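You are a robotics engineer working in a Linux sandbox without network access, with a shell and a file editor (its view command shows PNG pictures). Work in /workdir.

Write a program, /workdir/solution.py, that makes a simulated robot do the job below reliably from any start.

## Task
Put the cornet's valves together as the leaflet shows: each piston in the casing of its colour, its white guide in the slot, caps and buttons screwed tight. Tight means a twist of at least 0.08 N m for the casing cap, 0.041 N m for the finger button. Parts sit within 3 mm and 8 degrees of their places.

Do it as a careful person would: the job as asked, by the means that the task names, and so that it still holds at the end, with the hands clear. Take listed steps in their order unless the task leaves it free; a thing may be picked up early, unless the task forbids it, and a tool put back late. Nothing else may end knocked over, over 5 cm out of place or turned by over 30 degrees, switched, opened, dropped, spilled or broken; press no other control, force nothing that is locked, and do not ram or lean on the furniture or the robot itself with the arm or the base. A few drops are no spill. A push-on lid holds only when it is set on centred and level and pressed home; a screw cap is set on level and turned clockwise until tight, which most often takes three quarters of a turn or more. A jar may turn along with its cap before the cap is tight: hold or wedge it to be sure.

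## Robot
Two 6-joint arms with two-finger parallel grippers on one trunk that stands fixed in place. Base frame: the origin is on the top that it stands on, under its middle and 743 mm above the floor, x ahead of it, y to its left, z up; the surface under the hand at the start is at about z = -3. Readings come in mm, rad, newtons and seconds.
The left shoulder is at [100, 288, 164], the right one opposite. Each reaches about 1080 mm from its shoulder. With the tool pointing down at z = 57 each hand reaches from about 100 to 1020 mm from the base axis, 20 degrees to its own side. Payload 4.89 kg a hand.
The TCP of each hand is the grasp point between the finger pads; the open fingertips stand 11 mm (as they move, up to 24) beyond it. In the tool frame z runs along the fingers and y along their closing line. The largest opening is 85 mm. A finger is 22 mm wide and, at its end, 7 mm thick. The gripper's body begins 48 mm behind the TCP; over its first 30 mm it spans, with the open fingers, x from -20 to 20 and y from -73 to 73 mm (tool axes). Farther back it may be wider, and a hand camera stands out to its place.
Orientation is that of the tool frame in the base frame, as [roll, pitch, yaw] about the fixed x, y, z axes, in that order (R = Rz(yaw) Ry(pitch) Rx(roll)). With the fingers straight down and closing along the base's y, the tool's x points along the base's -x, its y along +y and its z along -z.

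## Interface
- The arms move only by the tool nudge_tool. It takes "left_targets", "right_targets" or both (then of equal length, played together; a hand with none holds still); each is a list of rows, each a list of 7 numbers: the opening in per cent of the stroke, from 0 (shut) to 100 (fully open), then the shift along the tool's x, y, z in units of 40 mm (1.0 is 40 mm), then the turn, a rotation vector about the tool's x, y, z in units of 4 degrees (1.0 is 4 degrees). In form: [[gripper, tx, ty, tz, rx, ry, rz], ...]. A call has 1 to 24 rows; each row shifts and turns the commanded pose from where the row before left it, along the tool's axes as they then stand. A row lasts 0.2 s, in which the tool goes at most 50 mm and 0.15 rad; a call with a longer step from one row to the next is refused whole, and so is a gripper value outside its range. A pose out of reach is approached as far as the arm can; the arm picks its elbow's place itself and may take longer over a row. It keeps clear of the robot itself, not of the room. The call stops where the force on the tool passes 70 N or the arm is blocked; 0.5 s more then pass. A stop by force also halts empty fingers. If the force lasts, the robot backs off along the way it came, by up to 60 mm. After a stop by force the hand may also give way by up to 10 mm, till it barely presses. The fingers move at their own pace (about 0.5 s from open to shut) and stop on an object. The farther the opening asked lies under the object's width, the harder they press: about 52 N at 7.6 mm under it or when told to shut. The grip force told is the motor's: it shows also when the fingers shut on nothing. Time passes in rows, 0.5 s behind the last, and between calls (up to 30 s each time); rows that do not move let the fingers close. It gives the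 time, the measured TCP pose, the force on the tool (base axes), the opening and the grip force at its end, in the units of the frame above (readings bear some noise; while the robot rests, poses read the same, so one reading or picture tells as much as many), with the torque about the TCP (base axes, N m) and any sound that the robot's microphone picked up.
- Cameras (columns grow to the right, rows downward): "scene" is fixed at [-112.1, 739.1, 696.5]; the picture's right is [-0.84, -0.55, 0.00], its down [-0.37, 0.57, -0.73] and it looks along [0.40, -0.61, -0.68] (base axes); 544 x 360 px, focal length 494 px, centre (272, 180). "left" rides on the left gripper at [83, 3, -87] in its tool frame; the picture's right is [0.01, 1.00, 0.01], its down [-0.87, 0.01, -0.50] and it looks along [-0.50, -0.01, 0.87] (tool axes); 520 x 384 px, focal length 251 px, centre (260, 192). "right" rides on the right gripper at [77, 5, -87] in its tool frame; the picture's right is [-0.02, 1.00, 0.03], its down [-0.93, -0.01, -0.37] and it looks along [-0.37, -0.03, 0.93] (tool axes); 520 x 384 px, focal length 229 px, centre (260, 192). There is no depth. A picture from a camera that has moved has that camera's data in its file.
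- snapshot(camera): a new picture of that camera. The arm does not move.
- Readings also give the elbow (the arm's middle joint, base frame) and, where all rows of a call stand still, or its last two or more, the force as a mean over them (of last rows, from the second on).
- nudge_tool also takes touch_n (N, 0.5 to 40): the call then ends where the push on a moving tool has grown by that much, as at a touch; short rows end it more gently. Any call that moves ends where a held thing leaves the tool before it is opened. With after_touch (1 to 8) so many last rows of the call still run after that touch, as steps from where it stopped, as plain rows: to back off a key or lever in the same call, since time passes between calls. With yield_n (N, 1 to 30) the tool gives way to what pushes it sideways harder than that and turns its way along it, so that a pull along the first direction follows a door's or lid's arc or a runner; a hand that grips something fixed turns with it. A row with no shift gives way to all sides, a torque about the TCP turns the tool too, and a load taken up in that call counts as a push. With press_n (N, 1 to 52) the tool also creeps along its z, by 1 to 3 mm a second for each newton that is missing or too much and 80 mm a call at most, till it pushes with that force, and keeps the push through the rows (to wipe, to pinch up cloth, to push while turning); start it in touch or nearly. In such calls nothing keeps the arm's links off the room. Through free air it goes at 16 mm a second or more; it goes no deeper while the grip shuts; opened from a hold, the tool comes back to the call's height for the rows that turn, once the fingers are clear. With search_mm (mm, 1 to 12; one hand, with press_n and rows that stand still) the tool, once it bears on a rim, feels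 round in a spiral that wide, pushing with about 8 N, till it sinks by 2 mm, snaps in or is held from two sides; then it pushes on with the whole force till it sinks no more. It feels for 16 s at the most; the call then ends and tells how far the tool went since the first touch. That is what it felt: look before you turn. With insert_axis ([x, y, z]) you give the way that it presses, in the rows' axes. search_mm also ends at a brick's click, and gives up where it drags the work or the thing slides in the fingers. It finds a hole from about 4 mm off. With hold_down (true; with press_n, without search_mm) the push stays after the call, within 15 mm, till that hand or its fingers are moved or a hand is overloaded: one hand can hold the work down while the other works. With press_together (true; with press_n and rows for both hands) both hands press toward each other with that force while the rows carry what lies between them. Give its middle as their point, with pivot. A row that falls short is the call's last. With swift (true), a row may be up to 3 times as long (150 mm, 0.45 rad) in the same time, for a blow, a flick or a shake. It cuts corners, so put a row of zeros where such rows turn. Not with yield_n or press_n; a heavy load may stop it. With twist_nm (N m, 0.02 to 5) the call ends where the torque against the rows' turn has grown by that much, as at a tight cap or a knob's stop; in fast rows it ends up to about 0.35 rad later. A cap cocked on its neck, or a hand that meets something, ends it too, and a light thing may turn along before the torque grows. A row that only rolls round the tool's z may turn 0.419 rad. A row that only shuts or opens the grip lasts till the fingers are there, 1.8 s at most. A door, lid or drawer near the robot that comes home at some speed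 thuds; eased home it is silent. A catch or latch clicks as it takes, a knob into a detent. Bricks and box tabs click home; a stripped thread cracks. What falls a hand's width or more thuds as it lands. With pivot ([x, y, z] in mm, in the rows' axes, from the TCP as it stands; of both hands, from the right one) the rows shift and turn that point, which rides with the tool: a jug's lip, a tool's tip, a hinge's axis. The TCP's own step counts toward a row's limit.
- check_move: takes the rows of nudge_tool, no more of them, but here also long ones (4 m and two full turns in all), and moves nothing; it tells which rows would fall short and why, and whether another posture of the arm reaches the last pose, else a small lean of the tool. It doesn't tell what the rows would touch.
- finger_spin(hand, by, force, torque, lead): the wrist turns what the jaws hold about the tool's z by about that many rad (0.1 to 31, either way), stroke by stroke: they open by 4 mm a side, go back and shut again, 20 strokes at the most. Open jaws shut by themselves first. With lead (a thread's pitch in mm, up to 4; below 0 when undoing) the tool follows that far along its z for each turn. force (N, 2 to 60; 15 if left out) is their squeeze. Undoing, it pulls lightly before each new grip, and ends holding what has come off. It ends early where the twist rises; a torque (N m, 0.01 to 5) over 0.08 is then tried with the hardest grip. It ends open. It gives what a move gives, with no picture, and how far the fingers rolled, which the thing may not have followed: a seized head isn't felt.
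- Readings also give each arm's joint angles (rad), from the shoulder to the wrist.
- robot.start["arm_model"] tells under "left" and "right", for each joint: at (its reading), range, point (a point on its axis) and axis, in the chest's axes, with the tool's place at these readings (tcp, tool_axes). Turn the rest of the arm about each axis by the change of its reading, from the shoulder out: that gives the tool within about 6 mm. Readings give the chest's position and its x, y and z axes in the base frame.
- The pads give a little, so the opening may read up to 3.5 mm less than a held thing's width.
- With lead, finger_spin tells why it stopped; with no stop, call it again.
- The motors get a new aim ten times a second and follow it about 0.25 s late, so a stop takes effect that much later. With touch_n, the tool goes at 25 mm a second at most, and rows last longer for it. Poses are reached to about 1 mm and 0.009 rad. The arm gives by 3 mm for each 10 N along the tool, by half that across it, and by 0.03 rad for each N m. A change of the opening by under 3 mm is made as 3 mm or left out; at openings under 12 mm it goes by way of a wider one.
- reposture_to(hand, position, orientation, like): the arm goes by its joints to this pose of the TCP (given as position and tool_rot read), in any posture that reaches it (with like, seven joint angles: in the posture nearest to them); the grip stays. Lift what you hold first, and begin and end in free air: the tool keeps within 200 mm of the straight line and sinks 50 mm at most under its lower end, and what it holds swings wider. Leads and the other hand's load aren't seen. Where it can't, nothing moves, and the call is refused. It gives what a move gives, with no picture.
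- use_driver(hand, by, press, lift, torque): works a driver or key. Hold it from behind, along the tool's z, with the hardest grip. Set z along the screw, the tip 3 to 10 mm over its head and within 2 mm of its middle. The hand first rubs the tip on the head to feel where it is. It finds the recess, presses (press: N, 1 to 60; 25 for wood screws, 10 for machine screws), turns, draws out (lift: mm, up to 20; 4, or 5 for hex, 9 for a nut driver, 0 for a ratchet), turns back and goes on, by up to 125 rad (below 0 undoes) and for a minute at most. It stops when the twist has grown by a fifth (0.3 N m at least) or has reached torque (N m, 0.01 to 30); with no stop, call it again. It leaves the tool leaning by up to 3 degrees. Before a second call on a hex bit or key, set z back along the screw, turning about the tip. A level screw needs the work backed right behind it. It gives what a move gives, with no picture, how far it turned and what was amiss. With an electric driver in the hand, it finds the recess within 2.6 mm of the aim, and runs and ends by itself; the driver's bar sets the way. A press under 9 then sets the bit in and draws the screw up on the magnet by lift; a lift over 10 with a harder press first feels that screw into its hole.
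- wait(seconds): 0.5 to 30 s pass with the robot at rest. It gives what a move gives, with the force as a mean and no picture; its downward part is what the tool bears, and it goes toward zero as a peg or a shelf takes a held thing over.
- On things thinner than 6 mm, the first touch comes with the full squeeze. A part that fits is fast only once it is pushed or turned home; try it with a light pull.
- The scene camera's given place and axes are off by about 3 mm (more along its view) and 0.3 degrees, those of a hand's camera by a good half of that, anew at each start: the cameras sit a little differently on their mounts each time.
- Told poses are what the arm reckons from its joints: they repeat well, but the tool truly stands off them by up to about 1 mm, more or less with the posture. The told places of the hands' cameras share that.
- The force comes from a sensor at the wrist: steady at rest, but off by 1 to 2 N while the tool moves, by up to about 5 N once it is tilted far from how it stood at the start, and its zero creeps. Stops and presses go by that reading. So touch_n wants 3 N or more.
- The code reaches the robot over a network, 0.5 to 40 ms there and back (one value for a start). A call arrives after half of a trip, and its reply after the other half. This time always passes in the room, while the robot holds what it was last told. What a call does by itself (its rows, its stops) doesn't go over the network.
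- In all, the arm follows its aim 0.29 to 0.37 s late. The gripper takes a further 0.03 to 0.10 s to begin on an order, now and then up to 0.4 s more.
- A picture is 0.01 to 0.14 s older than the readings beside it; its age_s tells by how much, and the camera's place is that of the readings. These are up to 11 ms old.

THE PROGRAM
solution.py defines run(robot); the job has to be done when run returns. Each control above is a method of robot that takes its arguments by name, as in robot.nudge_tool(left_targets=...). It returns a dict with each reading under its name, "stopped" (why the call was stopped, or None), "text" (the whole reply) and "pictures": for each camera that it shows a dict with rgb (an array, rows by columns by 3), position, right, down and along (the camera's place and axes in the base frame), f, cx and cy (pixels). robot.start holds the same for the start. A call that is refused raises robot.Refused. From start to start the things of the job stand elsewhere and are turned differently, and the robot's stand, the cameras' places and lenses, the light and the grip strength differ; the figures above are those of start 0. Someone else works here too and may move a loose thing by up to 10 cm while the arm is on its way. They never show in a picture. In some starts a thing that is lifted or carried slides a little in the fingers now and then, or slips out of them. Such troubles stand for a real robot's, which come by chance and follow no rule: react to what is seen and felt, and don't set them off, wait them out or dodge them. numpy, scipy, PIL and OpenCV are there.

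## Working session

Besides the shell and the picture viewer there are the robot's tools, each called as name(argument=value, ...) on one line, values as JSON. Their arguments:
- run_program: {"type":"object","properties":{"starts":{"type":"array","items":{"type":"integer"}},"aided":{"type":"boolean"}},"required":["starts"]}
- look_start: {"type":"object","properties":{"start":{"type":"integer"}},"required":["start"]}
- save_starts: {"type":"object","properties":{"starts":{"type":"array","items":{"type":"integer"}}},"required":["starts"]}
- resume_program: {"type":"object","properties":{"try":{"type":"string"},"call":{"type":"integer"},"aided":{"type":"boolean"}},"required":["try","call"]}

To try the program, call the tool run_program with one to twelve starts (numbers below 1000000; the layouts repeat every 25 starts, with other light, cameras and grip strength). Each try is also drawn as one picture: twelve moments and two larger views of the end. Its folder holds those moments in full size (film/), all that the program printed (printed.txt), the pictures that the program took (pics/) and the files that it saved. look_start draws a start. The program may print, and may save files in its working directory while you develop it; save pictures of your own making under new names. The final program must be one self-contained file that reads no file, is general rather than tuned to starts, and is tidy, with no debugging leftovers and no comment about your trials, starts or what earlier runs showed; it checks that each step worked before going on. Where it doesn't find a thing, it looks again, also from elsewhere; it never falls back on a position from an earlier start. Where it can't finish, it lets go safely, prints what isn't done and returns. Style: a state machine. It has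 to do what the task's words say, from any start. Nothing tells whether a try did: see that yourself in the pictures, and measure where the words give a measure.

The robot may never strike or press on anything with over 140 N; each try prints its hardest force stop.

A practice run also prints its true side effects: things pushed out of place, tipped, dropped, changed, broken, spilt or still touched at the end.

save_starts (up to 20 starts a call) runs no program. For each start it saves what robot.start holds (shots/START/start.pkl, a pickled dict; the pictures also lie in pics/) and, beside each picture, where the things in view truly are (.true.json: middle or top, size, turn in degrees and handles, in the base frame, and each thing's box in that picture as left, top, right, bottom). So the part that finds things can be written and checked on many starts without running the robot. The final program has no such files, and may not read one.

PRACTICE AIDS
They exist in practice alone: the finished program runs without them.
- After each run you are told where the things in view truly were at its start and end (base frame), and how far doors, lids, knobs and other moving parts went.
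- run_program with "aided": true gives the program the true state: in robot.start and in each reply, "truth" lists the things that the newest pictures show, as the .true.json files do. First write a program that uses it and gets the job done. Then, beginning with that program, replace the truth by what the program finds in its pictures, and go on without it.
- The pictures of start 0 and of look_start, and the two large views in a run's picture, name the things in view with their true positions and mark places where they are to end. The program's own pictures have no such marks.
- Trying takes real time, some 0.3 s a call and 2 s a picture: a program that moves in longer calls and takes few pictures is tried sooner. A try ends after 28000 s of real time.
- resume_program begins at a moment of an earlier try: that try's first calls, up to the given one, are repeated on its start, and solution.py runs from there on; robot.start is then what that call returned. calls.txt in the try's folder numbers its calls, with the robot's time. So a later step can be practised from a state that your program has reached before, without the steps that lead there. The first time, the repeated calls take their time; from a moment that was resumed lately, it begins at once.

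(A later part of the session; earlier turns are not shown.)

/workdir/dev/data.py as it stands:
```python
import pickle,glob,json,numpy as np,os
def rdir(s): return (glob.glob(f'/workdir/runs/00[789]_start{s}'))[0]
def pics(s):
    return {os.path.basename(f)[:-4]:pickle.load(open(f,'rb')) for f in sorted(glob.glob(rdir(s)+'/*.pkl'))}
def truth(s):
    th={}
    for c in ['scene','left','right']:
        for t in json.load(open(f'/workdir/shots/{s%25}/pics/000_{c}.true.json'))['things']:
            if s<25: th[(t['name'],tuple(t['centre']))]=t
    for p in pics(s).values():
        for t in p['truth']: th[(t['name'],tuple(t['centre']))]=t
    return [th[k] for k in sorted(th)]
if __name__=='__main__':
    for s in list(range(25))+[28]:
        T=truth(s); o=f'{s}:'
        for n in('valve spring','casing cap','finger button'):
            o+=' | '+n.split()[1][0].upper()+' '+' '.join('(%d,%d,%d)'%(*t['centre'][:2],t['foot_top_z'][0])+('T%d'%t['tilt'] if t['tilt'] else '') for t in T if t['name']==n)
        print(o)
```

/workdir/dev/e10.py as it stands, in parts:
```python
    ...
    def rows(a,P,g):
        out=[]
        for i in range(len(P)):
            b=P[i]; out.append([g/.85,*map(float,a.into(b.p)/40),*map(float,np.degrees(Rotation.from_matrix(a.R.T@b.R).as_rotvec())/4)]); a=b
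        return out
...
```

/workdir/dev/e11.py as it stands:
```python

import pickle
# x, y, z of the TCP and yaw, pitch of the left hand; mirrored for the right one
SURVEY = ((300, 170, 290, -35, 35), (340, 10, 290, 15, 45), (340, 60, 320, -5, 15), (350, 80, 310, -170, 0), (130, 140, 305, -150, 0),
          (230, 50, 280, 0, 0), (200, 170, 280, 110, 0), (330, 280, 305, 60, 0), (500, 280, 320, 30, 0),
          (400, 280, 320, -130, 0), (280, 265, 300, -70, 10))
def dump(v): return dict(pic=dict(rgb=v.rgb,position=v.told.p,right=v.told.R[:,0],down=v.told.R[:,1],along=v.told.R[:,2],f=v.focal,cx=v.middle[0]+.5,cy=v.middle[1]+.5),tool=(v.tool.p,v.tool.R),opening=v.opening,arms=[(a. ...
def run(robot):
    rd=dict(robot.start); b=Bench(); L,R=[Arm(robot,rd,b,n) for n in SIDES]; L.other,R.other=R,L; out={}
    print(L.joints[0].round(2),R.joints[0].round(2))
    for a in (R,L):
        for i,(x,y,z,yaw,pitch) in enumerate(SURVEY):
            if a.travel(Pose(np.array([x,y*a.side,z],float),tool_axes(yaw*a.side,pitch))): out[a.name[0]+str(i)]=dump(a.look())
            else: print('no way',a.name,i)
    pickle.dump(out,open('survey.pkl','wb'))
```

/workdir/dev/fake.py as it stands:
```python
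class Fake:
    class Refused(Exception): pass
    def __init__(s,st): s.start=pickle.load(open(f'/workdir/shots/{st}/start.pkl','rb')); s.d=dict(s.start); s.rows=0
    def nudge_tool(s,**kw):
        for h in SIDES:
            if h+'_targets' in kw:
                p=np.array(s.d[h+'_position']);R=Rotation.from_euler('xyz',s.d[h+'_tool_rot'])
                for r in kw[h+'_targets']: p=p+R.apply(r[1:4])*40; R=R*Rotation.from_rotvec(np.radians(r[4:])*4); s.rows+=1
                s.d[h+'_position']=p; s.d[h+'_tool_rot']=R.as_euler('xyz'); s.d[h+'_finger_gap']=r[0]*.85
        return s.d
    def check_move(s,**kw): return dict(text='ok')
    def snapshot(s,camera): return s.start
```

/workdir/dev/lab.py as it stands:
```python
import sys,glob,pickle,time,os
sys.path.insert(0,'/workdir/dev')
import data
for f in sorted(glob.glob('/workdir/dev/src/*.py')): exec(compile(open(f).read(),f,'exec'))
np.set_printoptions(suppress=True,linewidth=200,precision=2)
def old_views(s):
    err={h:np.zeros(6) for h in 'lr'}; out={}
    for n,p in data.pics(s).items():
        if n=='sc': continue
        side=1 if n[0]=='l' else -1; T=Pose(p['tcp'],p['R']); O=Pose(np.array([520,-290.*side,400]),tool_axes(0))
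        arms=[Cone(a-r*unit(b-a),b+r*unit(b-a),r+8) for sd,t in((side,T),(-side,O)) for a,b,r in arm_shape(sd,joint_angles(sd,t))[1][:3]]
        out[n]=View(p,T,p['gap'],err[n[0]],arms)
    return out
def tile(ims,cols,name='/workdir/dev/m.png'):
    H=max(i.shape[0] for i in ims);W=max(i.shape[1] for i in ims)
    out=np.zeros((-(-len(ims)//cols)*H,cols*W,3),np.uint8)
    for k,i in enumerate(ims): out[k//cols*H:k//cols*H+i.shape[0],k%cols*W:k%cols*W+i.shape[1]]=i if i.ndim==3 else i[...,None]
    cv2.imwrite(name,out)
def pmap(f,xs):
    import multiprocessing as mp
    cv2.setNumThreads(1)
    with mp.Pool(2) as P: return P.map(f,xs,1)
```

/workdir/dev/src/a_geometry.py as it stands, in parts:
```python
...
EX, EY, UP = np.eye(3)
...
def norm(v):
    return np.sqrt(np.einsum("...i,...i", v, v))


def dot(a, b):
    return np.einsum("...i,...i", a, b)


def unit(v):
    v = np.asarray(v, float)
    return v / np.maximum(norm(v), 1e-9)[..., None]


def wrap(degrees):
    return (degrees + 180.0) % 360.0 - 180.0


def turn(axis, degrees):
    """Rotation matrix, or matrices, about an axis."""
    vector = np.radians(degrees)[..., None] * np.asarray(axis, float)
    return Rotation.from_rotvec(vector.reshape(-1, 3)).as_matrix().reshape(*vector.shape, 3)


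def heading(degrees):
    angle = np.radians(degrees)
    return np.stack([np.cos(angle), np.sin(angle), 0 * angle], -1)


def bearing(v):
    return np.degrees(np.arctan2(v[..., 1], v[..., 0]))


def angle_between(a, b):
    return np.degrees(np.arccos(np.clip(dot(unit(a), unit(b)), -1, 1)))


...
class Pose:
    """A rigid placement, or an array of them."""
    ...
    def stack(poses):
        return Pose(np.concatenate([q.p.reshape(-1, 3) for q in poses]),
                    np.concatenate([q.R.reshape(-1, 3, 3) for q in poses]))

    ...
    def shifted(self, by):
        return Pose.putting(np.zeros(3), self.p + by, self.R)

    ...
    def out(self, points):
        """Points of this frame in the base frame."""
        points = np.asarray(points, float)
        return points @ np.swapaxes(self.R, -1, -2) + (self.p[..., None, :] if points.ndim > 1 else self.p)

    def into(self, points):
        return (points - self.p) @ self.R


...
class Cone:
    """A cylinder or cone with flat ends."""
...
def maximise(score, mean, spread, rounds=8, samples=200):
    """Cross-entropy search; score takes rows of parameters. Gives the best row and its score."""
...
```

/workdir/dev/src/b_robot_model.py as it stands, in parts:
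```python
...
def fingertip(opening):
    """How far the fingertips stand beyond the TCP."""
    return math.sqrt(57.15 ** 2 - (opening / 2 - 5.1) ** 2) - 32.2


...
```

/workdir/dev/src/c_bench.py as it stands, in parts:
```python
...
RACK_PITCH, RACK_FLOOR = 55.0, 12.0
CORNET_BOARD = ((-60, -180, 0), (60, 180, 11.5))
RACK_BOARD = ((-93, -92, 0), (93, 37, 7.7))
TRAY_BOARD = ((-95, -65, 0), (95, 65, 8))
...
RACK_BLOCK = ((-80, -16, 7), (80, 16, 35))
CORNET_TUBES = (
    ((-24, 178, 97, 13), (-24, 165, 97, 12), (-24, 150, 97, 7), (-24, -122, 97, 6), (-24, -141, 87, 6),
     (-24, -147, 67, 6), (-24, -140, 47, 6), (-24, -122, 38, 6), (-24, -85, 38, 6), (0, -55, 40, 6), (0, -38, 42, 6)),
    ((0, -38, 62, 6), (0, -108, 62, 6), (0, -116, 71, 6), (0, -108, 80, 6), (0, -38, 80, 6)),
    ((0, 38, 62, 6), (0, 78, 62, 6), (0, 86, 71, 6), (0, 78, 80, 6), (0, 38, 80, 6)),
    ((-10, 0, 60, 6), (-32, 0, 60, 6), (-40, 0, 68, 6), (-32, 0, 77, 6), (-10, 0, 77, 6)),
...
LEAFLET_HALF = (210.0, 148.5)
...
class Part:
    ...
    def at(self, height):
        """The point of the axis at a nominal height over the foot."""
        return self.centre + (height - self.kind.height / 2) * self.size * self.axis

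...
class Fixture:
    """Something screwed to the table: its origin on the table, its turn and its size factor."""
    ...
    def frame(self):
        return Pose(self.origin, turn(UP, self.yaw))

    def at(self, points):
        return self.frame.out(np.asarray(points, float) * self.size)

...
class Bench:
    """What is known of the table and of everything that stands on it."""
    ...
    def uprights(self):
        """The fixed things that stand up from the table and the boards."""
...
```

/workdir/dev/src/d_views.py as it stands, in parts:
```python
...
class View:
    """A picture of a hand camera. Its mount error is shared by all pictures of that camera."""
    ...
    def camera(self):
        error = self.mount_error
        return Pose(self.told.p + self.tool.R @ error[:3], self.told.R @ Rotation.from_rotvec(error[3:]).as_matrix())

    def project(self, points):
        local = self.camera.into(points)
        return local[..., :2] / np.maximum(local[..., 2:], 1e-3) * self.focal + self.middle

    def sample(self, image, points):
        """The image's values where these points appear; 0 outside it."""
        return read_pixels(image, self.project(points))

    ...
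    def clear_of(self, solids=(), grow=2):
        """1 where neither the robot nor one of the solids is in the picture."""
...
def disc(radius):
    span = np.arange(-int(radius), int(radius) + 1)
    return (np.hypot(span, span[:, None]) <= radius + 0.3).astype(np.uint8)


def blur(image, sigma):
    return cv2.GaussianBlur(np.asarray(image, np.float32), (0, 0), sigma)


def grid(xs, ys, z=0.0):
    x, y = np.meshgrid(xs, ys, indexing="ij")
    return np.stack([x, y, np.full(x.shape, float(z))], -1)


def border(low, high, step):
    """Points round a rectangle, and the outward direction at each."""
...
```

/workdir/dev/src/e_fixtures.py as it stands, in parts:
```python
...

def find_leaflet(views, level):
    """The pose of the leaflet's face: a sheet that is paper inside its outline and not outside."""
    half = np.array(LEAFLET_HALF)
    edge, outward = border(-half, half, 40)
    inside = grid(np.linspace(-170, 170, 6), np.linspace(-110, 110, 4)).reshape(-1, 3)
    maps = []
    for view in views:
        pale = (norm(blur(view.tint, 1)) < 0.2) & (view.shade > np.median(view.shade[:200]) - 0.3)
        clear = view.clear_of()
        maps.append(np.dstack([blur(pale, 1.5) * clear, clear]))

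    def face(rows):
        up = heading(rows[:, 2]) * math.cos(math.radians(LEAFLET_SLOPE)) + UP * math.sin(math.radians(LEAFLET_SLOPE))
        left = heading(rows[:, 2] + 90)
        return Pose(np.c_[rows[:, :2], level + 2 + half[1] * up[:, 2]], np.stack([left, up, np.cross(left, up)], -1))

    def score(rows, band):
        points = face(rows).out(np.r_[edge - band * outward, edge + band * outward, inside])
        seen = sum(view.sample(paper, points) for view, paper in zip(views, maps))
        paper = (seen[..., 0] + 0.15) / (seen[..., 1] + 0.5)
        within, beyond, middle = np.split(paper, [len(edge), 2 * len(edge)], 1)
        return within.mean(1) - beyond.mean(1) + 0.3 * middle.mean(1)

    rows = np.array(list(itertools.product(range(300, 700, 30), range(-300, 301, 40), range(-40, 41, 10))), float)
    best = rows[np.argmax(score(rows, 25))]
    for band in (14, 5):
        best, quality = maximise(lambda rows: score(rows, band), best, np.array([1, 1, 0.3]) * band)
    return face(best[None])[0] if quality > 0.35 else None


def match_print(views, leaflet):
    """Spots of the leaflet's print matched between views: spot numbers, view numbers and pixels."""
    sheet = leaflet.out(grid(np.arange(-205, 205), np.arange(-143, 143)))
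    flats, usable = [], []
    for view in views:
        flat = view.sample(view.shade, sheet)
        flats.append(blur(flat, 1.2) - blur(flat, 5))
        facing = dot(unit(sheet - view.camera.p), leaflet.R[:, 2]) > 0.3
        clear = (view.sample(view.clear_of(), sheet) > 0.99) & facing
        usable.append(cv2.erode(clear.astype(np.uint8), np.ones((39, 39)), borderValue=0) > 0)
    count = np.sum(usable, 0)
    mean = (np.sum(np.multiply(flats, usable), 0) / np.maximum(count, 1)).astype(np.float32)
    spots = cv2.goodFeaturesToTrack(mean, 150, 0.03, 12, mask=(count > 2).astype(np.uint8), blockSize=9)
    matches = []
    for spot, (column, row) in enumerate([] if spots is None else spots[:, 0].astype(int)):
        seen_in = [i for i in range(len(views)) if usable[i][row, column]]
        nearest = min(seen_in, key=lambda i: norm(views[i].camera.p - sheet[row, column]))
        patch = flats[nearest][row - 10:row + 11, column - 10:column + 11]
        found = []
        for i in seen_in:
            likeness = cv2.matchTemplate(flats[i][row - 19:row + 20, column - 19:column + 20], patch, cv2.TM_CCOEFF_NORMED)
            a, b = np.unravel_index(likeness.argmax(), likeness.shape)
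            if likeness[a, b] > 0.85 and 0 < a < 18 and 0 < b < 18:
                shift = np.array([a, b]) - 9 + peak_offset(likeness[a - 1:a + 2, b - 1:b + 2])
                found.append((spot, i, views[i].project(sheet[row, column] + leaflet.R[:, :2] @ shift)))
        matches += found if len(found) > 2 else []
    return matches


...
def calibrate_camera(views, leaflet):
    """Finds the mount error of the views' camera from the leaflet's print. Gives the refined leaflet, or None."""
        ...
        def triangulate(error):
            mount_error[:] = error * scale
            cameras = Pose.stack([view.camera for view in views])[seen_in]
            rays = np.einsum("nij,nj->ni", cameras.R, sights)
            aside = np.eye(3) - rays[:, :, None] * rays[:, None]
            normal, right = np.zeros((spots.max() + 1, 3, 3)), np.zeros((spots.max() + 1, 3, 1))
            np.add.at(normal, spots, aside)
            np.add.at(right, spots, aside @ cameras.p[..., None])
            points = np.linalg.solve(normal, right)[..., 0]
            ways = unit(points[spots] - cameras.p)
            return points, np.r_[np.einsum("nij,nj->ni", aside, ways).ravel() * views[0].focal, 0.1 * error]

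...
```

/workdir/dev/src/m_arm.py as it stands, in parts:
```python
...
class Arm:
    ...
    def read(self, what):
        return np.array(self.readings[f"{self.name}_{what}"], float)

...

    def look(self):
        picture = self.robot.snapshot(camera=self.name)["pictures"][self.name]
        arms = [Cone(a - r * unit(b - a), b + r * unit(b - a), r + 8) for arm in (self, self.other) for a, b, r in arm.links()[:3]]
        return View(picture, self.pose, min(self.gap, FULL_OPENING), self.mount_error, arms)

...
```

```bash
cd /workdir
cat >> dev/lab.py <<'EOF'
def undump(d,err): return View(d['pic'],Pose(*d['tool']),d['opening'],err,[Cone(*a) for a in d['arms']])
def views(s):
    fs=sorted(glob.glob(f'/workdir/runs/*_start{s}/survey.pkl'))
    if not fs: return old_views(s)
    err={h:np.zeros(6) for h in 'lr'}
    return {n:undump(d,err[n[0]]) for n,d in pickle.load(open(fs[0],'rb')).items()}
EOF
python - <<'EOF'
p='/workdir/dev/src/e_fixtures.py'; s=open(p).read()
a=s.index("def find_leaflet"); b=s.index("def match_print")
s=s[:a]+'''def feature_points(views):
    """Places in the room of features that are recognised in two views."""
    sift, found, points = cv2.SIFT_create(), [], [np.zeros((0, 3))]
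    for view in views:
        grey = cv2.normalize(view.shade, None, 0, 255, cv2.NORM_MINMAX, cv2.CV_8U)
        spots, looks = sift.detectAndCompute(grey, view.clear_of().astype(np.uint8))
        if len(spots) > 2:
            sights = np.c_[(cv2.KeyPoint_convert(spots) - view.middle) / view.focal, np.ones(len(spots))]
            found.append((view.camera.p, unit(sights) @ view.camera.R.T, looks))
    for (eye_a, rays_a, looks_a), (eye_b, rays_b, looks_b) in itertools.combinations(found, 2):
        pairs = [(best.queryIdx, best.trainIdx) for best, second in cv2.BFMatcher().knnMatch(looks_a, looks_b, 2)
                 if best.distance < 0.8 * second.distance]
        if pairs:
            a, b = rays_a[[i for i, _ in pairs]], rays_b[[j for _, j in pairs]]
            normal = np.cross(a, b)
            depth = dot(np.cross(eye_b - eye_a, b), normal) / np.maximum(dot(normal, normal), 1e-9)
            meet = (np.abs(unit(normal) @ (eye_b - eye_a)) < 5) & (norm(normal) > 0.2) & (depth > 60) & (depth < 700)
            points.append((eye_a + depth[:, None] * a)[meet])
    return np.concatenate(points)


def find_leaflet(views, level):
    """The pose of the leaflet's face, or None: the leaning plane with most features, and the sheet's outline in it."""
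    points = feature_points(views)
    points = points[points[:, 2] > level + 25]
    if len(points) < 30:
        return None
    a, b, c = points[np.random.default_rng(0).integers(len(points), size=(3, 2000))]
    backs = unit(np.cross(b - a, c - a))
    backs *= -np.sign(backs[:, 2:])
    on_plane = (np.abs(backs @ points.T - dot(backs, a)[:, None]) < 6) & (np.abs(backs[:, 2:] + 0.5) < 0.3)
    points = points[on_plane[np.argmax(on_plane.sum(1))]]
    if len(points) < 25:
        return None
    back = np.linalg.svd(points - points.mean(0), full_matrices=False)[2][2]
    back *= -np.sign(back[2])
    left = unit(np.cross(UP, back))
    up, half = np.cross(back, left), np.array(LEAFLET_HALF)
    middle = points.mean(0)
    face = Pose(middle + (half[1] - (middle[2] - level) / up[2]) * up, np.stack([left, up, back], 1))
    span = np.percentile(face.into(points)[:, 0], (4, 96))
    shifts = np.arange(span[1] - half[0] - 10, span[0] + half[0] + 10, 2.0)
    if not len(shifts):
        return None
    contrast = 0
    for side in (-half[0], half[0]):
        line = face.out(grid(shifts + side, np.linspace(-140, 140, 30)))
        seen = 0
        for view in views:
            colour, clear = blur(np.dstack([view.shade, 2 * view.tint]), 1), view.clear_of()
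            jump = norm(view.sample(colour, line + 3 * left) - view.sample(colour, line - 3 * left))
            seen = seen + view.sample(clear, line)[..., None] * np.dstack([np.minimum(jump, 0.3), np.ones(jump.shape)])
        contrast = contrast + seen[..., 0].sum(1) / (seen[..., 1].sum(1) + 5)
    return face.shifted(shifts[np.argmax(contrast)] * left)


'''+s[b:]
s=s.replace("0.1 * error]","0.3 * error]")
open(p,'w').write(s)
EOF
cat > dev/t.py <<'EOF'
exec(open('dev/lab.py').read())
def one(s):
    V=views(s); t0=time.time(); L=find_leaflet(list(V.values()),-5); t=[t for t in data.truth(s) if t['name']=='leaflet'][0]
    if L is None: print(s,'none'); return
    L0=L; o=''
    for h in 'lr'*(s<12):
        vs=[v for n,v in V.items() if n[0]==h]; r=calibrate_camera(vs,L); L=L if r is None else r; o+=str(vs[0].mount_error[:3].round(1))+str(len(match_print(vs,L))) if r is not None else 'NONE'
    c=np.array(t['centre'])-27*heading(t['yaw']+90.)
    print(s,(L.p-c).round(),round(float(wrap(bearing(L.R[:,1])-t['yaw']-90)),1),round(float(angle_between(L.R[:,1],UP)),1),o,round(time.time()-t0,1))
    return s,(L,{h:V[h+'0'].mount_error for h in 'lr'})
r=pmap(one,list(range(25))+[28]); pickle.dump({s:((v[0].p,v[0].R),v[1]) for s,v in filter(None,r)},open('dev/cal.pkl','wb'))
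EOF
OMP_NUM_THREADS=1 python dev/t.py | sort -n
```

```text
0 [-0. -1. -8.] 0.6 29.9 [ 1.6 -0.8 -0.4]472[-0.5 -0.4  2.5]379 4.7
1 [ 2. -2. -4.] 0.3 29.9 [ 1.7 -1.4  0.9]519[ 1.   2.4 -1. ]347 4.3
2 [-0. -0. -8.] 0.1 30.0 [ 0.8 -1.   1.7]399[ 0.6 -0.3 -0.9]390 3.8
3 [ 1. -0. -6.] 0.1 30.0 [0.9 0.4 2.9]385[1.6 0.5 1.1]406 4.3
4 [ -1.   1. -10.] 0.6 29.8 [ 2.4 -0.3  1.5]563[ 0.7 -2.1  2.5]417 4.1
5 [ 5.  0. -2.] 0.7 30.1 [0.2 0.5 3.4]499[ 1.4 -0.7  6.4]264 4.3
6 [4. 1. 0.] -0.2 29.8 [ 2.9 -1.9 -1.7]428[ 0.7  0.1 -0.4]388 3.6
7 [-0. -0. -6.] -0.0 30.1 [ 4.7  1.4 -0.8]370[ 2.4 -0.3 -1.9]411 4.5
8 [ 4. -2. -1.] -0.6 30.1 [1.3 1.  3.1]365[ 1.6  0.  -0.9]453 4.2
9 [ 2. -0. -2.] -0.4 30.0 [ 0.8 -0.1  3. ]581[ 2.3 -1.2 -2.7]238 4.3
10 [ 2.  0. -1.] -0.0 29.7 [1.9 1.6 1.3]588[ 5.3  0.4 -3.9]362 4.2
11 [-1. -0. -8.] 0.9 30.0 [ 3.3 -0.9 -1.8]530[ 1.1 -0.3 -0.3]379 3.8
12 [-1.  1. -3.] 0.1 30.7  1.3
13 [-0. -5.  1.] 2.2 28.0  1.2
14 [ 3.  1. -1.] -0.7 30.0  1.1
15 [ 1. -1.  6.] -0.3 25.5  0.9
16 [-2. -1. -5.] 0.8 27.3  1.0
17 [ -3.  -5. -11.] -1.9 32.0  1.1
18 [-1. -1. -0.] 0.8 30.0  1.0
19 [2. 2. 1.] 0.2 28.1  1.1
20 [ 2. -1.  3.] 1.2 28.4  1.0
21 [ 3.  2. -3.] 0.2 30.1  1.1
22 [-2. -1. -8.] 1.3 30.7  1.0
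23 [-0. -1. -2.] 0.8 30.9  0.9
24 [ 1.  1. -2.] -0.6 29.9  0.9
28 [ 0. -0. -6.] -0.2 30.1  1.1
```

```bash
cd /workdir && cat >> dev/lab.py <<'EOF'
def calibrated(s):
    V=views(s); (p,R),e=pickle.load(open('/workdir/dev/cal.pkl','rb'))[s]; b=Bench(); b.leaflet=Pose(p,R)
    for h in 'lr': V[h+'0'].mount_error[:]=e[h]
    return V,b
EOF
cat >> dev/src/e_fixtures.py <<'EOF'


BENCH_AREA = ((-40, -560), (660, 560))


def wood_map(view, bench):
    """How much warmer than the table each pixel is, from 0 to 1, times its weight; and that weight."""
    clear = view.clear_of(bench.uprights())
    spots = grid(*(np.arange(low, high, 12) for low, high in zip(*BENCH_AREA)), bench.level)
    warmth = view.tint @ np.float32([1, 0.25])
    on_table = view.sample(warmth, spots)[view.sample(clear, spots) > 0.99]
    if len(on_table) < 50:
        return np.zeros((*clear.shape, 2), np.float32)
    limit = max(np.median(on_table) + 0.1, 0.04)
    return np.dstack([np.clip((warmth - limit) / 0.1 + 0.5, 0, 1) * clear, clear])
EOF
cat > dev/t.py <<'EOF'
exec(open('dev/lab.py').read())
def one(s):
    V,b=calibrated(s); G=grid(np.arange(0,520,4),np.arange(-520,520,4),4)
    m=sum(v.sample(wood_map(v,b),G) for v in V.values()); im=(255*m[...,0]/(m[...,1]+.3))[::-1,::-1].astype(np.uint8).copy(); cv2.putText(im,str(s),(2,14),0,.5,255); return im
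tile(pmap(one,list(range(25))),5)
EOF
OMP_NUM_THREADS=1 python dev/t.py
```

```text
(no output)
```

View /workdir/dev/m.png

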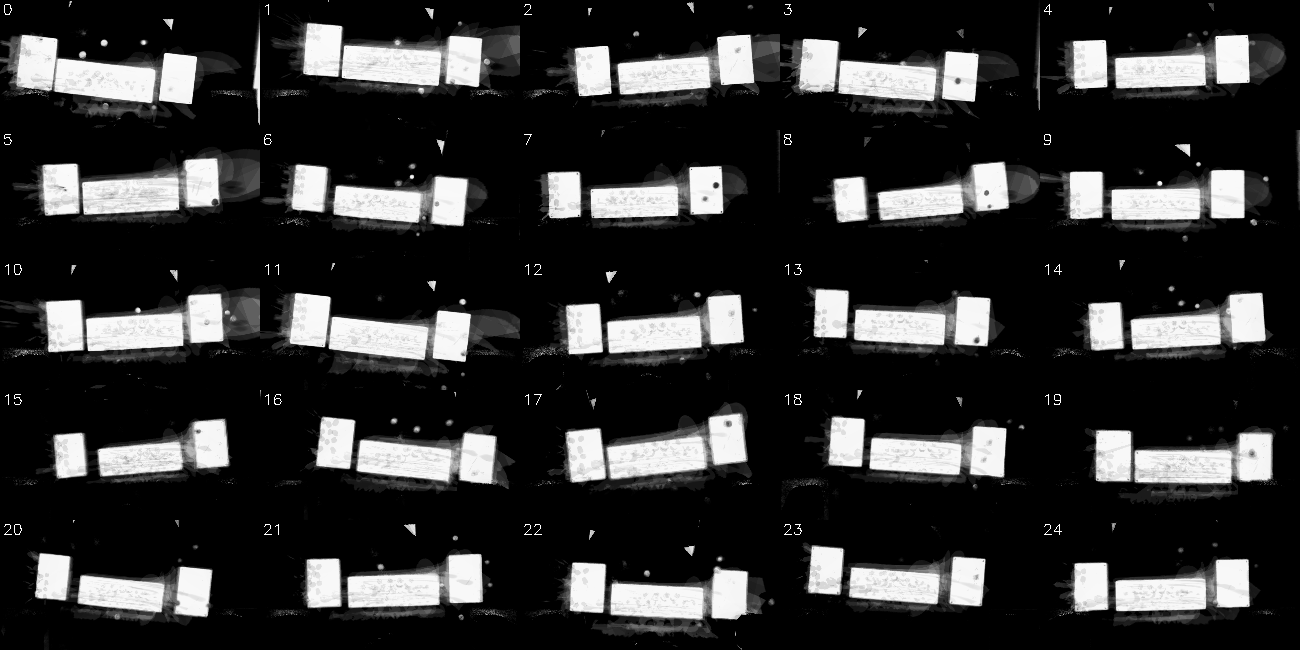

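```bash
cd /workdir && cat >> dev/src/e_fixtures.py <<'EOF'


def mean_over(views, maps, points, doubt=0.3):
    """The weighted mean over the views of maps that hold (value times weight, weight)."""
    seen = sum(view.sample(image, points) for view, image in zip(views, maps))
    return seen[..., 0] / (seen[..., 1] + doubt)


def find_boards(views, bench):
    """Puts the cornet, the piston rack and the tray on the bench. Tells whether they were found."""
    maps = [wood_map(view, bench) for view in views]
    spots = grid(*(np.arange(low, high, 3) for low, high in zip(*BENCH_AREA)), bench.level + 8)
    wood = cv2.morphologyEx((mean_over(views, maps, spots) > 0.65).astype(np.uint8), cv2.MORPH_OPEN, disc(1))
    cores, count = ndimage.label(cv2.erode(ndimage.binary_fill_holes(wood).astype(np.uint8), disc(10), borderValue=0))
    boards = []
    for label in range(1, count + 1):
        corners = cv2.boxPoints(cv2.minAreaRect(spots[cores == label][:, :2].astype(np.float32))).astype(float)
        short, long = sorted((corners[1] - corners[0], corners[2] - corners[1]), key=norm)
        if 30 < norm(short) < 110 and norm(long) > 80:
            boards.append((norm(long) + 63, np.r_[corners.mean(0), bench.level], float(bearing(long))))
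    if len(boards) < 3:
        return False
    (length, middle, lie), *others = sorted(boards, key=lambda board: -board[0])[:3]
    size = length / (2 * CORNET_BOARD[1][1])
    tubing = np.concatenate(CORNET_TUBES)[:, :3]
    block = grid(np.arange(-75, 76, 10), (-12, 12), RACK_BLOCK[1][2] - 3)
    bench.cornet = max((Fixture(middle, wrap(lie + yaw), size) for yaw in (-90, 90)),
                       key=lambda cornet: mean_over(views, maps, cornet.at(tubing)).mean())
    racks = [(Fixture(middle - turn(UP, lie + yaw) @ (np.mean(RACK_BOARD, 0) * [size, size, 0]), wrap(lie + yaw), size), i)
             for i, (_, middle, lie) in enumerate(others) for yaw in (0, 180)]
    bench.rack, i = max(racks, key=lambda rack: sum(colour_strengths(views, rack[0].at((x, 0, RACK_FLOOR + 55))).max()
                                                    for x in (-RACK_PITCH, 0, RACK_PITCH)) + mean_over(views, maps, rack[0].at(block)).mean())
    bench.tray = Fixture(others[1 - i][1], others[1 - i][2])
    for band in (8, 3, 1.5):
        maps = [wood_map(view, bench) for view in views]
        bench.cornet = fit_board(views, maps, bench.cornet, CORNET_BOARD, band, True)
        bench.level = bench.cornet.origin[2]
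        for name, corners, size in (("rack", RACK_BOARD, bench.size), ("tray", TRAY_BOARD, 1.0)):
            board = getattr(bench, name)
            board = Fixture(np.r_[board.origin[:2], bench.level], board.yaw, size)
            setattr(bench, name, fit_board(views, maps, board, corners, band, False))
    return True


def fit_board(views, maps, board, corners, band, any_size):
    """Moves a board till its outline parts wood from table in all views."""
    edge, outward = border(*corners, 14)

    def score(rows):
        frames, inner, outer = Pose(rows[:, :3], turn(UP, rows[:, 3])), 0, 0
        ways = outward @ np.swapaxes(frames.R, 1, 2)
        for view, wood in zip(views, maps):
            far_side = dot(board.frame.into(view.camera.p) - edge * board.size, outward) < 0
            outline = frames.out((edge + np.outer(far_side, UP) * corners[1][2]) * rows[:, 4, None, None])
            inner, outer = inner + view.sample(wood, outline - band * ways), outer + view.sample(wood, outline + band * ways)
        return ((inner[..., 0] + 0.5) / (inner[..., 1] + 1) - (outer[..., 0] + 0.5) / (outer[..., 1] + 1)).mean(1)

    spread = band * np.array([0.7, 0.7, 0.5 * any_size, 0.25, 0.003 * any_size])
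    best = maximise(score, [*board.origin, board.yaw, board.size], spread, 6, 120)[0]
    return Fixture(best[:3], best[3], best[4])


def colour_strengths(views, points):
    """How red, green and blue the place looks in most of the views that show it."""
    directions = unit([[0.95, 0.3], [-0.9, 0.4], [-0.3, -0.95]])
    strengths = [np.zeros(3)]
    for view in views:
        tints = view.sample(view.tint, points).reshape(-1, 2)
        for tint in tints[view.sample(view.clear_of(), points).ravel() > 0.99]:
            strengths.append(min(norm(tint), 0.6) * (directions @ unit(tint) > 0.9))
    return np.percentile(strengths, 40, axis=0)
EOF
cat > dev/t.py <<'EOF'
exec(open('dev/lab.py').read())
def one(s):
    V,b=calibrated(s); t0=time.time(); T=data.truth(s)
    if not find_boards(list(V.values()),b): print(s,'none'); return
    P=sorted([t for t in T if 'piston' in t['name']],key=lambda t:t['centre'][0]); c=np.array([t['centre'] for t in P]); k=norm(c[2]-c[0])/110
    z0=min(t['foot_top_z'][0] for t in T if t['name'] in('casing cap','finger button','valve spring'))
    print(s,'k %.3f/%.3f'%(b.size,k),'z %.1f/%d'%(b.level,z0),(b.rack.origin-c.mean(0))[:2].round(1),'yaw %.1f %.1f %.1f'%(b.cornet.yaw,b.rack.yaw,wrap(2*b.tray.yaw)/2),b.cornet.frame.into(b.rack.origin)[:2].round(),b.cornet.frame.into(b.tray.origin)[:2].round(),round(time.time()-t0,1))
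    return s,[(f.origin,f.yaw,f.size) for f in(b.cornet,b.rack,b.tray)]
r=pmap(one,list(range(25))+[28]); pickle.dump(dict(filter(None,r)),open('dev/boards.pkl','wb'))
EOF
OMP_NUM_THREADS=1 python dev/t.py | sort -n
```

```text
0 k 1.093/1.087 z -2.7/-3 [ 2.8 -1.2] yaw -6.7 -6.5 -6.6 [ 42. 308.] [  42. -291.] 1.8
1 k 1.083/1.086 z -8.0/-6 [3.5 0.2] yaw -4.6 -4.6 -3.9 [ 43. 310.] [  42. -291.] 1.8
2 k 1.001/0.995 z 0.0/-2 [-1.1 -1.3] yaw 4.6 4.3 4.6 [ 38. 307.] [  40. -290.] 1.8
3 k 1.061/1.077 z -3.4/-7 [ 3.3 -0.6] yaw -4.8 -4.7 -4.7 [ 42. 309.] [  42. -290.] 1.8
4 k 0.987/0.992 z -2.1/-2 [3.1 0.4] yaw 2.0 1.8 1.9 [ 42. 307.] [  39. -291.] 1.8
5 k 1.058/1.074 z -6.9/-10 [ 2.4 -2.3] yaw 2.9 2.7 2.8 [ 43. 308.] [  40. -290.] 1.8
6 k 0.960/0.957 z -9.9/-10 [ 2.7 -2.5] yaw -5.4 -5.2 -5.4 [ 42. 306.] [  40. -289.] 1.7
7 k 0.958/0.965 z -4.3/-5 [ 2.6 -0.2] yaw 1.7 1.7 1.9 [ 41. 307.] [  40. -290.] 1.7
8 k 0.930/0.933 z -9.0/-10 [ 1.2 -1.2] yaw 5.3 5.5 5.4 [ 39. 306.] [  39. -289.] 1.7
9 k 0.989/0.973 z -6.0/-7 [1.1 0.3] yaw 0.3 0.1 -0.2 [ 40. 311.] [  38. -286.] 1.8
10 k 1.064/1.066 z -7.8/-8 [-1.9 -0.7] yaw 3.2 3.1 3.1 [ 39. 308.] [  40. -290.] 1.7
11 k 1.064/1.069 z -1.9/-2 [ 3.3 -0.6] yaw -6.5 -6.5 -6.5 [ 43. 309.] [  42. -290.] 1.8
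12 k 1.014/1.030 z -2.5/-7 [-0.7 -0.8] yaw 3.9 3.2 3.9 [ 40. 307.] [  41. -289.] 1.3
13 k 0.986/1.001 z -1.8/-7 [-0.8 -2.9] yaw -3.2 -3.0 -3.4 [ 35. 306.] [  40. -290.] 1.3
14 k 0.981/0.985 z -6.0/-9 [ 1.3 -0.4] yaw 3.5 4.1 3.5 [ 40. 307.] [  39. -291.] 1.3
15 k 0.912/0.931 z -7.4/-10 [ 2.2 -0.6] yaw 5.0 4.8 4.5 [ 40. 303.] [  38. -289.] 1.3
16 k 1.033/1.033 z 0.8/0 [ 0.9 -0.8] yaw -6.1 -6.1 -5.7 [ 39. 310.] [  41. -287.] 1.3
17 k 1.049/1.063 z 5.3/0 [ 3.3 -1.8] yaw 6.4 6.4 6.7 [ 41. 307.] [  42. -289.] 1.3
18 k 0.997/1.001 z -0.4/-8 [ 1.5 -0.9] yaw -3.8 -3.7 -3.9 [ 40. 306.] [  39. -290.] 1.3
19 k 1.058/1.082 z -6.3/-8 [ 2.8 -1.2] yaw -0.4 -0.4 -0.4 [ 44. 307.] [  44. -289.] 1.3
20 k 0.934/0.933 z -1.9/-10 [ 1.4 -1.2] yaw -6.1 -5.9 -6.0 [ 39. 306.] [  38. -289.] 1.3
21 k 1.006/1.019 z -3.0/-7 [ 2.9 -0.6] yaw 1.9 1.7 1.6 [ 43. 307.] [  40. -290.] 1.3
22 k 1.009/1.019 z 1.2/-3 [ 3.6 -1.1] yaw -2.8 -2.7 -3.3 [ 43. 306.] [  41. -288.] 1.3
23 k 0.969/0.985 z -1.1/-8 [ 1.4 -2.3] yaw -4.5 -4.9 -4.2 [ 41. 306.] [  39. -289.] 1.3
24 k 0.997/1.009 z -6.3/-10 [ 3.2 -0.1] yaw 1.4 0.8 1.0 [ 43. 307.] [  40. -290.] 1.3
28 k 1.058/1.077 z 2.2/-7 [ 3.4 -4.6] yaw -4.8 -4.5 -4.6 [ 40. 308.] [  41. -287.] 1.3
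```

```bash
cd /workdir && sed -i 's/^RACK_BOARD = .*/RACK_BOARD = ((-95, -93, 0), (95, 37, 8))/; s/^CORNET_BOARD = .*/CORNET_BOARD = ((-60, -180, 0), (60, 180, 12))/' dev/src/c_bench.py && cp dev/t.py dev/t_boards.py && OMP_NUM_THREADS=1 python dev/t_boards.py | sort -n | head -12 | cut -c1-48; cat > dev/t.py <<'EOF'
exec(open('dev/lab.py').read())
ims=[]
for s,n in ((1,'r8'),(3,'l8'),(5,'r8'),(5,'l8'),(10,'r8'),(7,'l8')):
    V,b=calibrated(s); v=V[n]; y=v.opening/2; t=fingertip(v.opening)
    for sg in(-1,1):
        P=np.array([(11,y+7.3,t-37.5),(11,y+7.3,t),(11,y,t),(-11,y,t),(-11,y,t-37.5),(11,y,t-37.5),(11,y,t)])*[1,sg,1]
        uv=v.project(v.tool.out(P)); o=(uv.min(0)-12).astype(int); im=cv2.resize(v.rgb[o[1]:o[1]+125,o[0]:o[0]+100,::-1],None,fx=3.6,fy=3.6,interpolation=cv2.INTER_CUBIC); im=(255*(im/255.)**.5).astype(np.uint8)
        cv2.polylines(im,[np.rint((uv-o+.5)*3.6-.5).astype(np.int32)],False,(0,0,255)); cv2.putText(im,f'{s}{n}',(2,14),0,.5,(255,255,255)); ims.append(im[:330])
tile(ims,4)
EOF
python dev/t.py
```

```text
0 k 1.091/1.087 z -2.9/-3 [ 0.8 -0.6] yaw -6.7 -
1 k 1.083/1.086 z -8.6/-6 [1.1 0.5] yaw -4.6 -4.
2 k 1.001/0.995 z -0.3/-2 [ 1.1 -0.6] yaw 4.6 4.
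3 k 1.061/1.077 z -4.0/-7 [0.8 0.3] yaw -4.8 -4.
4 k 0.987/0.992 z -2.4/-2 [0.4 0.2] yaw 2.0 2.1 
5 k 1.058/1.074 z -7.1/-10 [ 0.3 -1.9] yaw 2.9 2
6 k 0.960/0.957 z -10.2/-10 [ 0.1 -1.7] yaw -5.4
7 k 0.957/0.965 z -4.7/-5 [0.8 0.2] yaw 1.7 1.6 
8 k 0.930/0.933 z -9.3/-10 [ 0.6 -0.7] yaw 5.3 5
9 k 0.987/0.973 z -6.6/-7 [-0.5  1.2] yaw 0.3 0.
10 k 1.063/1.066 z -8.3/-8 [0.5 0.1] yaw 3.2 3.2
11 k 1.063/1.069 z -2.1/-2 [1.  0.2] yaw -6.5 -6
```

View /workdir/dev/m.png

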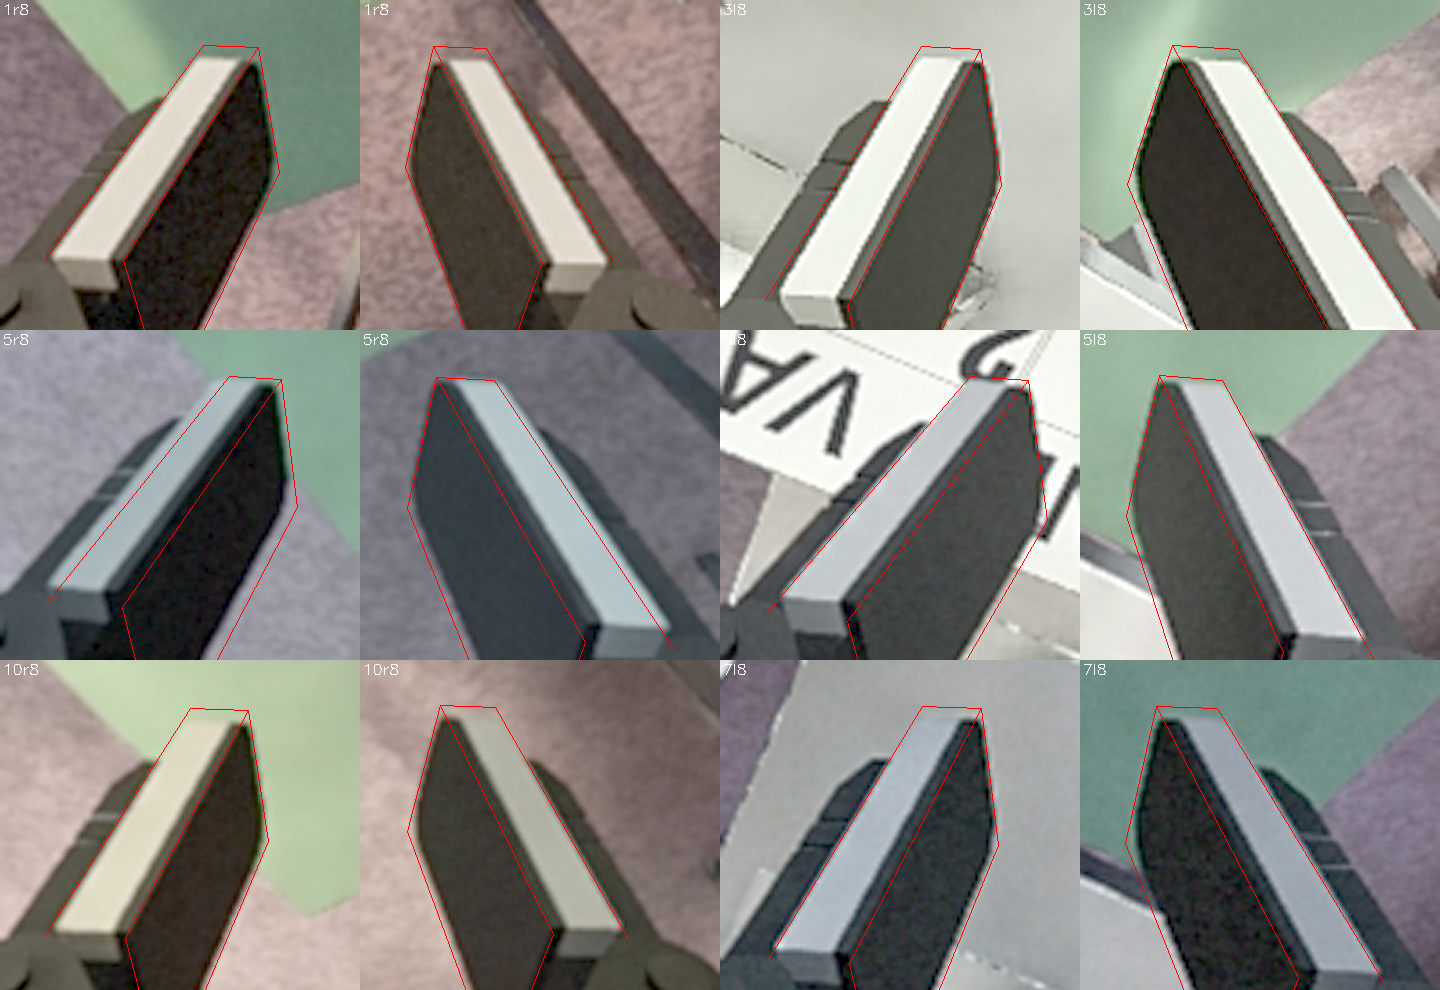

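```bash
cd /workdir && cat > dev/t.py <<'EOF'
exec(open('dev/lab.py').read())
def ba(views,matches,free):
    me=views[0].mount_error; scale=np.array([2,2,2,.004,.004,.004,.02,.05,2,2])*free
    spots, seen_in, pixels = (np.array(column) for column in zip(*matches)); spots = np.unique(spots, return_inverse=True)[1]
    def tri(w):
        q=w*scale; me[:]=q[:6]; n=(pixels-views[0].middle-q[8:])/views[0].focal/(1+q[6]); n=n*(1+q[7]*dot(n,n)[:,None]); sights=unit(np.c_[n,np.ones(len(n))])
        cameras = Pose.stack([view.camera for view in views])[seen_in]; rays = np.einsum("nij,nj->ni", cameras.R, sights)
        aside = np.eye(3) - rays[:, :, None] * rays[:, None]; normal, right = np.zeros((spots.max() + 1, 3, 3)), np.zeros((spots.max() + 1, 3, 1))
        np.add.at(normal, spots, aside); np.add.at(right, spots, aside @ cameras.p[..., None]); points = np.linalg.solve(normal, right)[..., 0]
        return np.r_[np.einsum("nij,nj->ni", aside, unit(points[spots] - cameras.p)).ravel() * views[0].focal, 0.3 * w]
    r=least_squares(tri,np.zeros(10),loss='soft_l1',f_scale=.2); q=r.x*scale
    return '%s f%.1f%% k%.3f r%.3f'%(q[:3].round(1),q[6]*100,q[7],np.median(abs(r.fun))*1.48)
def one(s):
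    V,b=calibrated(s)
    for h in 'lr':
        vs=[v for n,v in V.items() if n[0]==h]; m=match_print(vs,b.leaflet)
        print(s,h,round(vs[0].focal),' | '.join(ba(vs,m,np.array(f)) for f in([1]*6+[0]*4,[1]*8+[0]*2)))
pmap(one,range(12))
EOF
OMP_NUM_THREADS=1 python dev/t.py | sort -n; cat shots/5/pics/000_right.json
```

```text
0 l 251 [ 1.6 -0.8 -0.4] f0.0% k0.000 r0.067 | [ 1.8 -0.8 -0.6] f0.1% k-0.000 r0.066
0 r 229 [-0.5 -0.4  2.5] f0.0% k0.000 r0.069 | [-0.2 -0.4  1.7] f0.2% k-0.001 r0.065
1 l 238 [ 1.7 -1.4  0.9] f0.0% k0.000 r0.077 | [ 1.9 -1.4  0.5] f0.1% k-0.001 r0.077
1 r 239 [ 1.   2.4 -1. ] f0.0% k0.000 r0.060 | [ 0.9  2.4 -0.9] f-0.1% k-0.001 r0.060
2 l 275 [ 0.8 -1.   1.7] f0.0% k0.000 r0.071 | [ 0.5 -1.   2.3] f-0.2% k-0.000 r0.070
2 r 253 [ 0.6 -0.3 -0.9] f0.0% k0.000 r0.081 | [ 0.6 -0.3 -0.8] f-0.1% k-0.001 r0.082
3 l 268 [0.8 0.4 2.8] f0.0% k0.000 r0.122 | [2.  0.3 1.3] f0.6% k-0.002 r0.123
3 r 253 [1.6 0.5 1. ] f0.0% k0.000 r0.128 | [1.2 0.5 1.7] f-0.3% k-0.001 r0.122
4 l 250 [ 2.4 -0.3  1.4] f0.0% k0.000 r0.172 | [ 2.8 -0.3  0.4] f0.2% k-0.002 r0.166
4 r 239 [ 0.7 -2.1  2.5] f0.0% k0.000 r0.133 | [ 1.3 -2.   1.5] f0.4% k0.001 r0.143
5 l 258 [0.3 0.5 3.4] f0.0% k0.000 r0.175 | [0.2 0.5 3.5] f-0.0% k0.001 r0.173
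5 r 224 [ 1.4 -0.6  6.4] f0.0% k0.000 r0.110 | [-0.1 -1.   8.3] f-0.6% k0.002 r0.110
6 l 228 [ 2.8 -1.9 -1.7] f0.0% k0.000 r0.154 | [ 4.2 -2.1 -3.9] f0.5% k-0.005 r0.140
6 r 269 [ 0.7  0.1 -0.4] f0.0% k0.000 r0.077 | [ 1.5  0.3 -1.7] f0.4% k-0.001 r0.069
7 l 274 [ 4.7  1.4 -0.7] f0.0% k0.000 r0.125 | [ 5.3  1.3 -1.6] f0.3% k-0.002 r0.123
7 r 271 [ 2.3 -0.3 -1.9] f0.0% k0.000 r0.153 | [ 3.  -0.2 -3.3] f0.3% k-0.004 r0.150
8 l 258 [1.3 1.  3. ] f0.0% k0.000 r0.108 | [1.6 0.9 2.4] f0.2% k-0.002 r0.110
8 r 251 [ 1.6  0.  -0.9] f0.0% k0.000 r0.085 | [ 1.6  0.  -0.9] f0.0% k0.001 r0.083
9 l 229 [ 0.8 -0.1  3. ] f0.0% k0.000 r0.087 | [0.6 0.  3.5] f-0.2% k-0.001 r0.085
9 r 245 [ 2.3 -1.2 -2.7] f0.0% k0.000 r0.070 | [ 2.  -1.2 -2.2] f-0.1% k0.001 r0.070
10 l 223 [1.9 1.6 1.3] f0.0% k0.000 r0.063 | [1.8 1.7 1.5] f-0.1% k-0.001 r0.062
10 r 265 [ 5.3  0.4 -3.9] f0.0% k0.000 r0.100 | [ 6.1  0.6 -5. ] f0.3% k-0.003 r0.095
11 l 237 [ 3.3 -0.9 -1.8] f0.0% k0.000 r0.091 | [ 3.1 -0.9 -1.3] f-0.1% k0.002 r0.089
11 r 225 [ 1.1 -0.3 -0.3] f0.0% k0.000 r0.093 | [ 1.1 -0.3 -0.2] f-0.0% k-0.000 r0.092
{"position": [483.6, -67.4, 393.5], "right": [-0.0191, 0.9969, -0.0769], "down": [0.9304, 0.0459, 0.3637], "along": [0.3661, -0.0646, -0.9283], "f": 224.3, "cx": 260.0, "cy": 192.0, "age_s": 0.03}
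```

```bash
cd /workdir && python - <<'EOF'
p='dev/src/m_arm.py'; s=open(p).read()
s=s.replace('''    def look(self):
''','''    def look(self):
        self.readings.update(self.robot.wait(seconds=0.8))
'''); open(p,'w').write(s)
p='dev/lab.py'; s=open(p).read(); s=s.replace("fs[0]","fs[-1]"); open(p,'w').write(s)
EOF
cat dev/src/*.py dev/e11.py > solution.py; sed -i 's/pmap(one,range(12))/pmap(one,[5,7,4])/' dev/t.py; cp dev/t.py dev/t_ba.py
```

```text
(no output)
```

run_program(starts=[4,5,7], aided=true)

```text
start 4: the program ran to its end; ended at 104 s after 92 calls; force stops 0; side effects: none; picture: runs/023_start4/film.png
truly, at the start (base frame, mm): red piston middle [205.0, 342.0, 56.0], turned -53.0 degrees; green piston middle [259.0, 344.0, 56.0], turned -138.0 degrees; blue piston middle [314.0, 346.0, 56.0], turned -68.0 degrees; casing cap middle [385.0, -146.0, 3.0], turned 58.0 degrees; casing cap middle [164.0, -157.0, 3.0], turned -98.0 degrees; finger button middle [375.0, -80.0, 5.0], turned -83.0 degrees; leaflet middle [531.0, 33.0, 131.0], turned -88.0 degrees
truly, at the end (base frame, mm): valve spring middle [322.0, 151.0, 16.0], turned 126.0 degrees; red piston middle [205.0, 342.0, 56.0], turned -53.0 degrees; valve spring middle [93.0, -3.0, 16.0], turned 52.0 degrees; green piston middle [259.0, 344.0, 56.0], turned -138.0 degrees; valve spring middle [140.0, 3.0, 16.0], turned -134.0 degrees; blue piston middle [314.0, 346.0, 56.0], turned -68.0 degrees; casing cap middle [345.0, -334.0, 3.0], turned -32.0 degrees; finger button middle [338.0, -115.0, 5.0], turned 113.0 degrees; casing cap middle [385.0, -146.0, 3.0], turned 58.0 degrees; casing cap middle [164.0, -157.0, 3.0], turned -98.0 degrees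; finger button middle [375.0, -80.0, 5.0], turned -83.0 degrees; leaflet middle [531.0, 33.0, 131.0], turned -88.0 degrees
0.12 -0.04

start 5: the program ran to its end; ended at 107 s after 92 calls; force stops 0; side effects: none; picture: runs/023_start5/film.png
truly, at the start (base frame, mm): red piston middle [279.0, 307.0, 54.0], turned -52.0 degrees; green piston middle [220.0, 305.0, 54.0], turned -137.0 degrees; blue piston middle [338.0, 310.0, 54.0], turned -67.0 degrees; casing cap middle [124.0, -97.0, -3.0], turned -121.0 degrees; finger button middle [432.0, -207.0, -1.0], turned -150.0 degrees; finger button middle [438.0, -362.0, -1.0], turned 39.0 degrees; casing cap middle [348.0, -218.0, 2.0], turned -66.0 degrees; leaflet middle [564.0, 125.0, 124.0], turned -84.0 degrees; pick tin middle [779.0, 570.0, 1.0], turned -77.0 degrees; earplug case middle [851.0, 464.0, 2.0], turned 163.0 degrees
truly, at the end (base frame, mm): red piston middle [279.0, 307.0, 54.0], turned -52.0 degrees; valve spring middle [116.0, 4.0, 11.0], turned 49.0 degrees; green piston middle [220.0, 305.0, 54.0], turned -137.0 degrees; valve spring middle [283.0, 263.0, 19.0], turned -63.0 degrees; blue piston middle [338.0, 310.0, 54.0], turned -67.0 degrees; casing cap middle [124.0, -97.0, -3.0], turned -121.0 degrees; finger button middle [432.0, -207.0, -1.0], turned -150.0 degrees; casing cap middle [230.0, -339.0, 5.0], turned -77.0 degrees; finger button middle [438.0, -362.0, -1.0], turned 39.0 degrees; casing cap middle [348.0, -218.0, 2.0], turned -66.0 degrees; finger button middle [332.0, -104.0, -1.0], turned -74.0 degrees; leaflet middle [564.0, 125.0, 124.0], turned -84.0 degrees
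-0.23 0.39

start 7: the program ran to its end; ended at 105 s after 92 calls; force stops 0; side effects: none; picture: runs/023_start7/film.png
truly, at the start (base frame, mm): valve spring middle [480.0, 222.0, 12.0], turned -178.0 degrees; red piston middle [204.0, 366.0, 52.0], turned -53.0 degrees; valve spring middle [384.0, 14.0, 12.0], turned 80.0 degrees; green piston middle [310.0, 371.0, 52.0], turned -138.0 degrees; valve spring middle [41.0, 221.0, 12.0], turned 14.0 degrees; blue piston middle [258.0, 368.0, 52.0], turned -68.0 degrees; casing cap middle [268.0, -386.0, 0.0], turned -176.0 degrees; casing cap middle [298.0, -264.0, 8.0], turned -50.0 degrees; casing cap middle [391.0, -123.0, 0.0], turned 156.0 degrees; leaflet middle [558.0, -21.0, 128.0], turned -92.0 degrees
truly, at the end (base frame, mm): valve spring middle [480.0, 222.0, 12.0], turned -178.0 degrees; red piston middle [204.0, 366.0, 52.0], turned -53.0 degrees; valve spring middle [384.0, 14.0, 12.0], turned 80.0 degrees; green piston middle [310.0, 371.0, 52.0], turned -138.0 degrees; valve spring middle [41.0, 221.0, 12.0], turned 14.0 degrees; blue piston middle [258.0, 368.0, 52.0], turned -68.0 degrees; casing cap middle [268.0, -386.0, 0.0], turned -176.0 degrees; finger button middle [379.0, -47.0, 2.0], turned -72.0 degrees; casing cap middle [298.0, -264.0, 8.0], turned -50.0 degrees; casing cap middle [391.0, -123.0, 0.0], turned 156.0 degrees
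-0.03 -0.07
```

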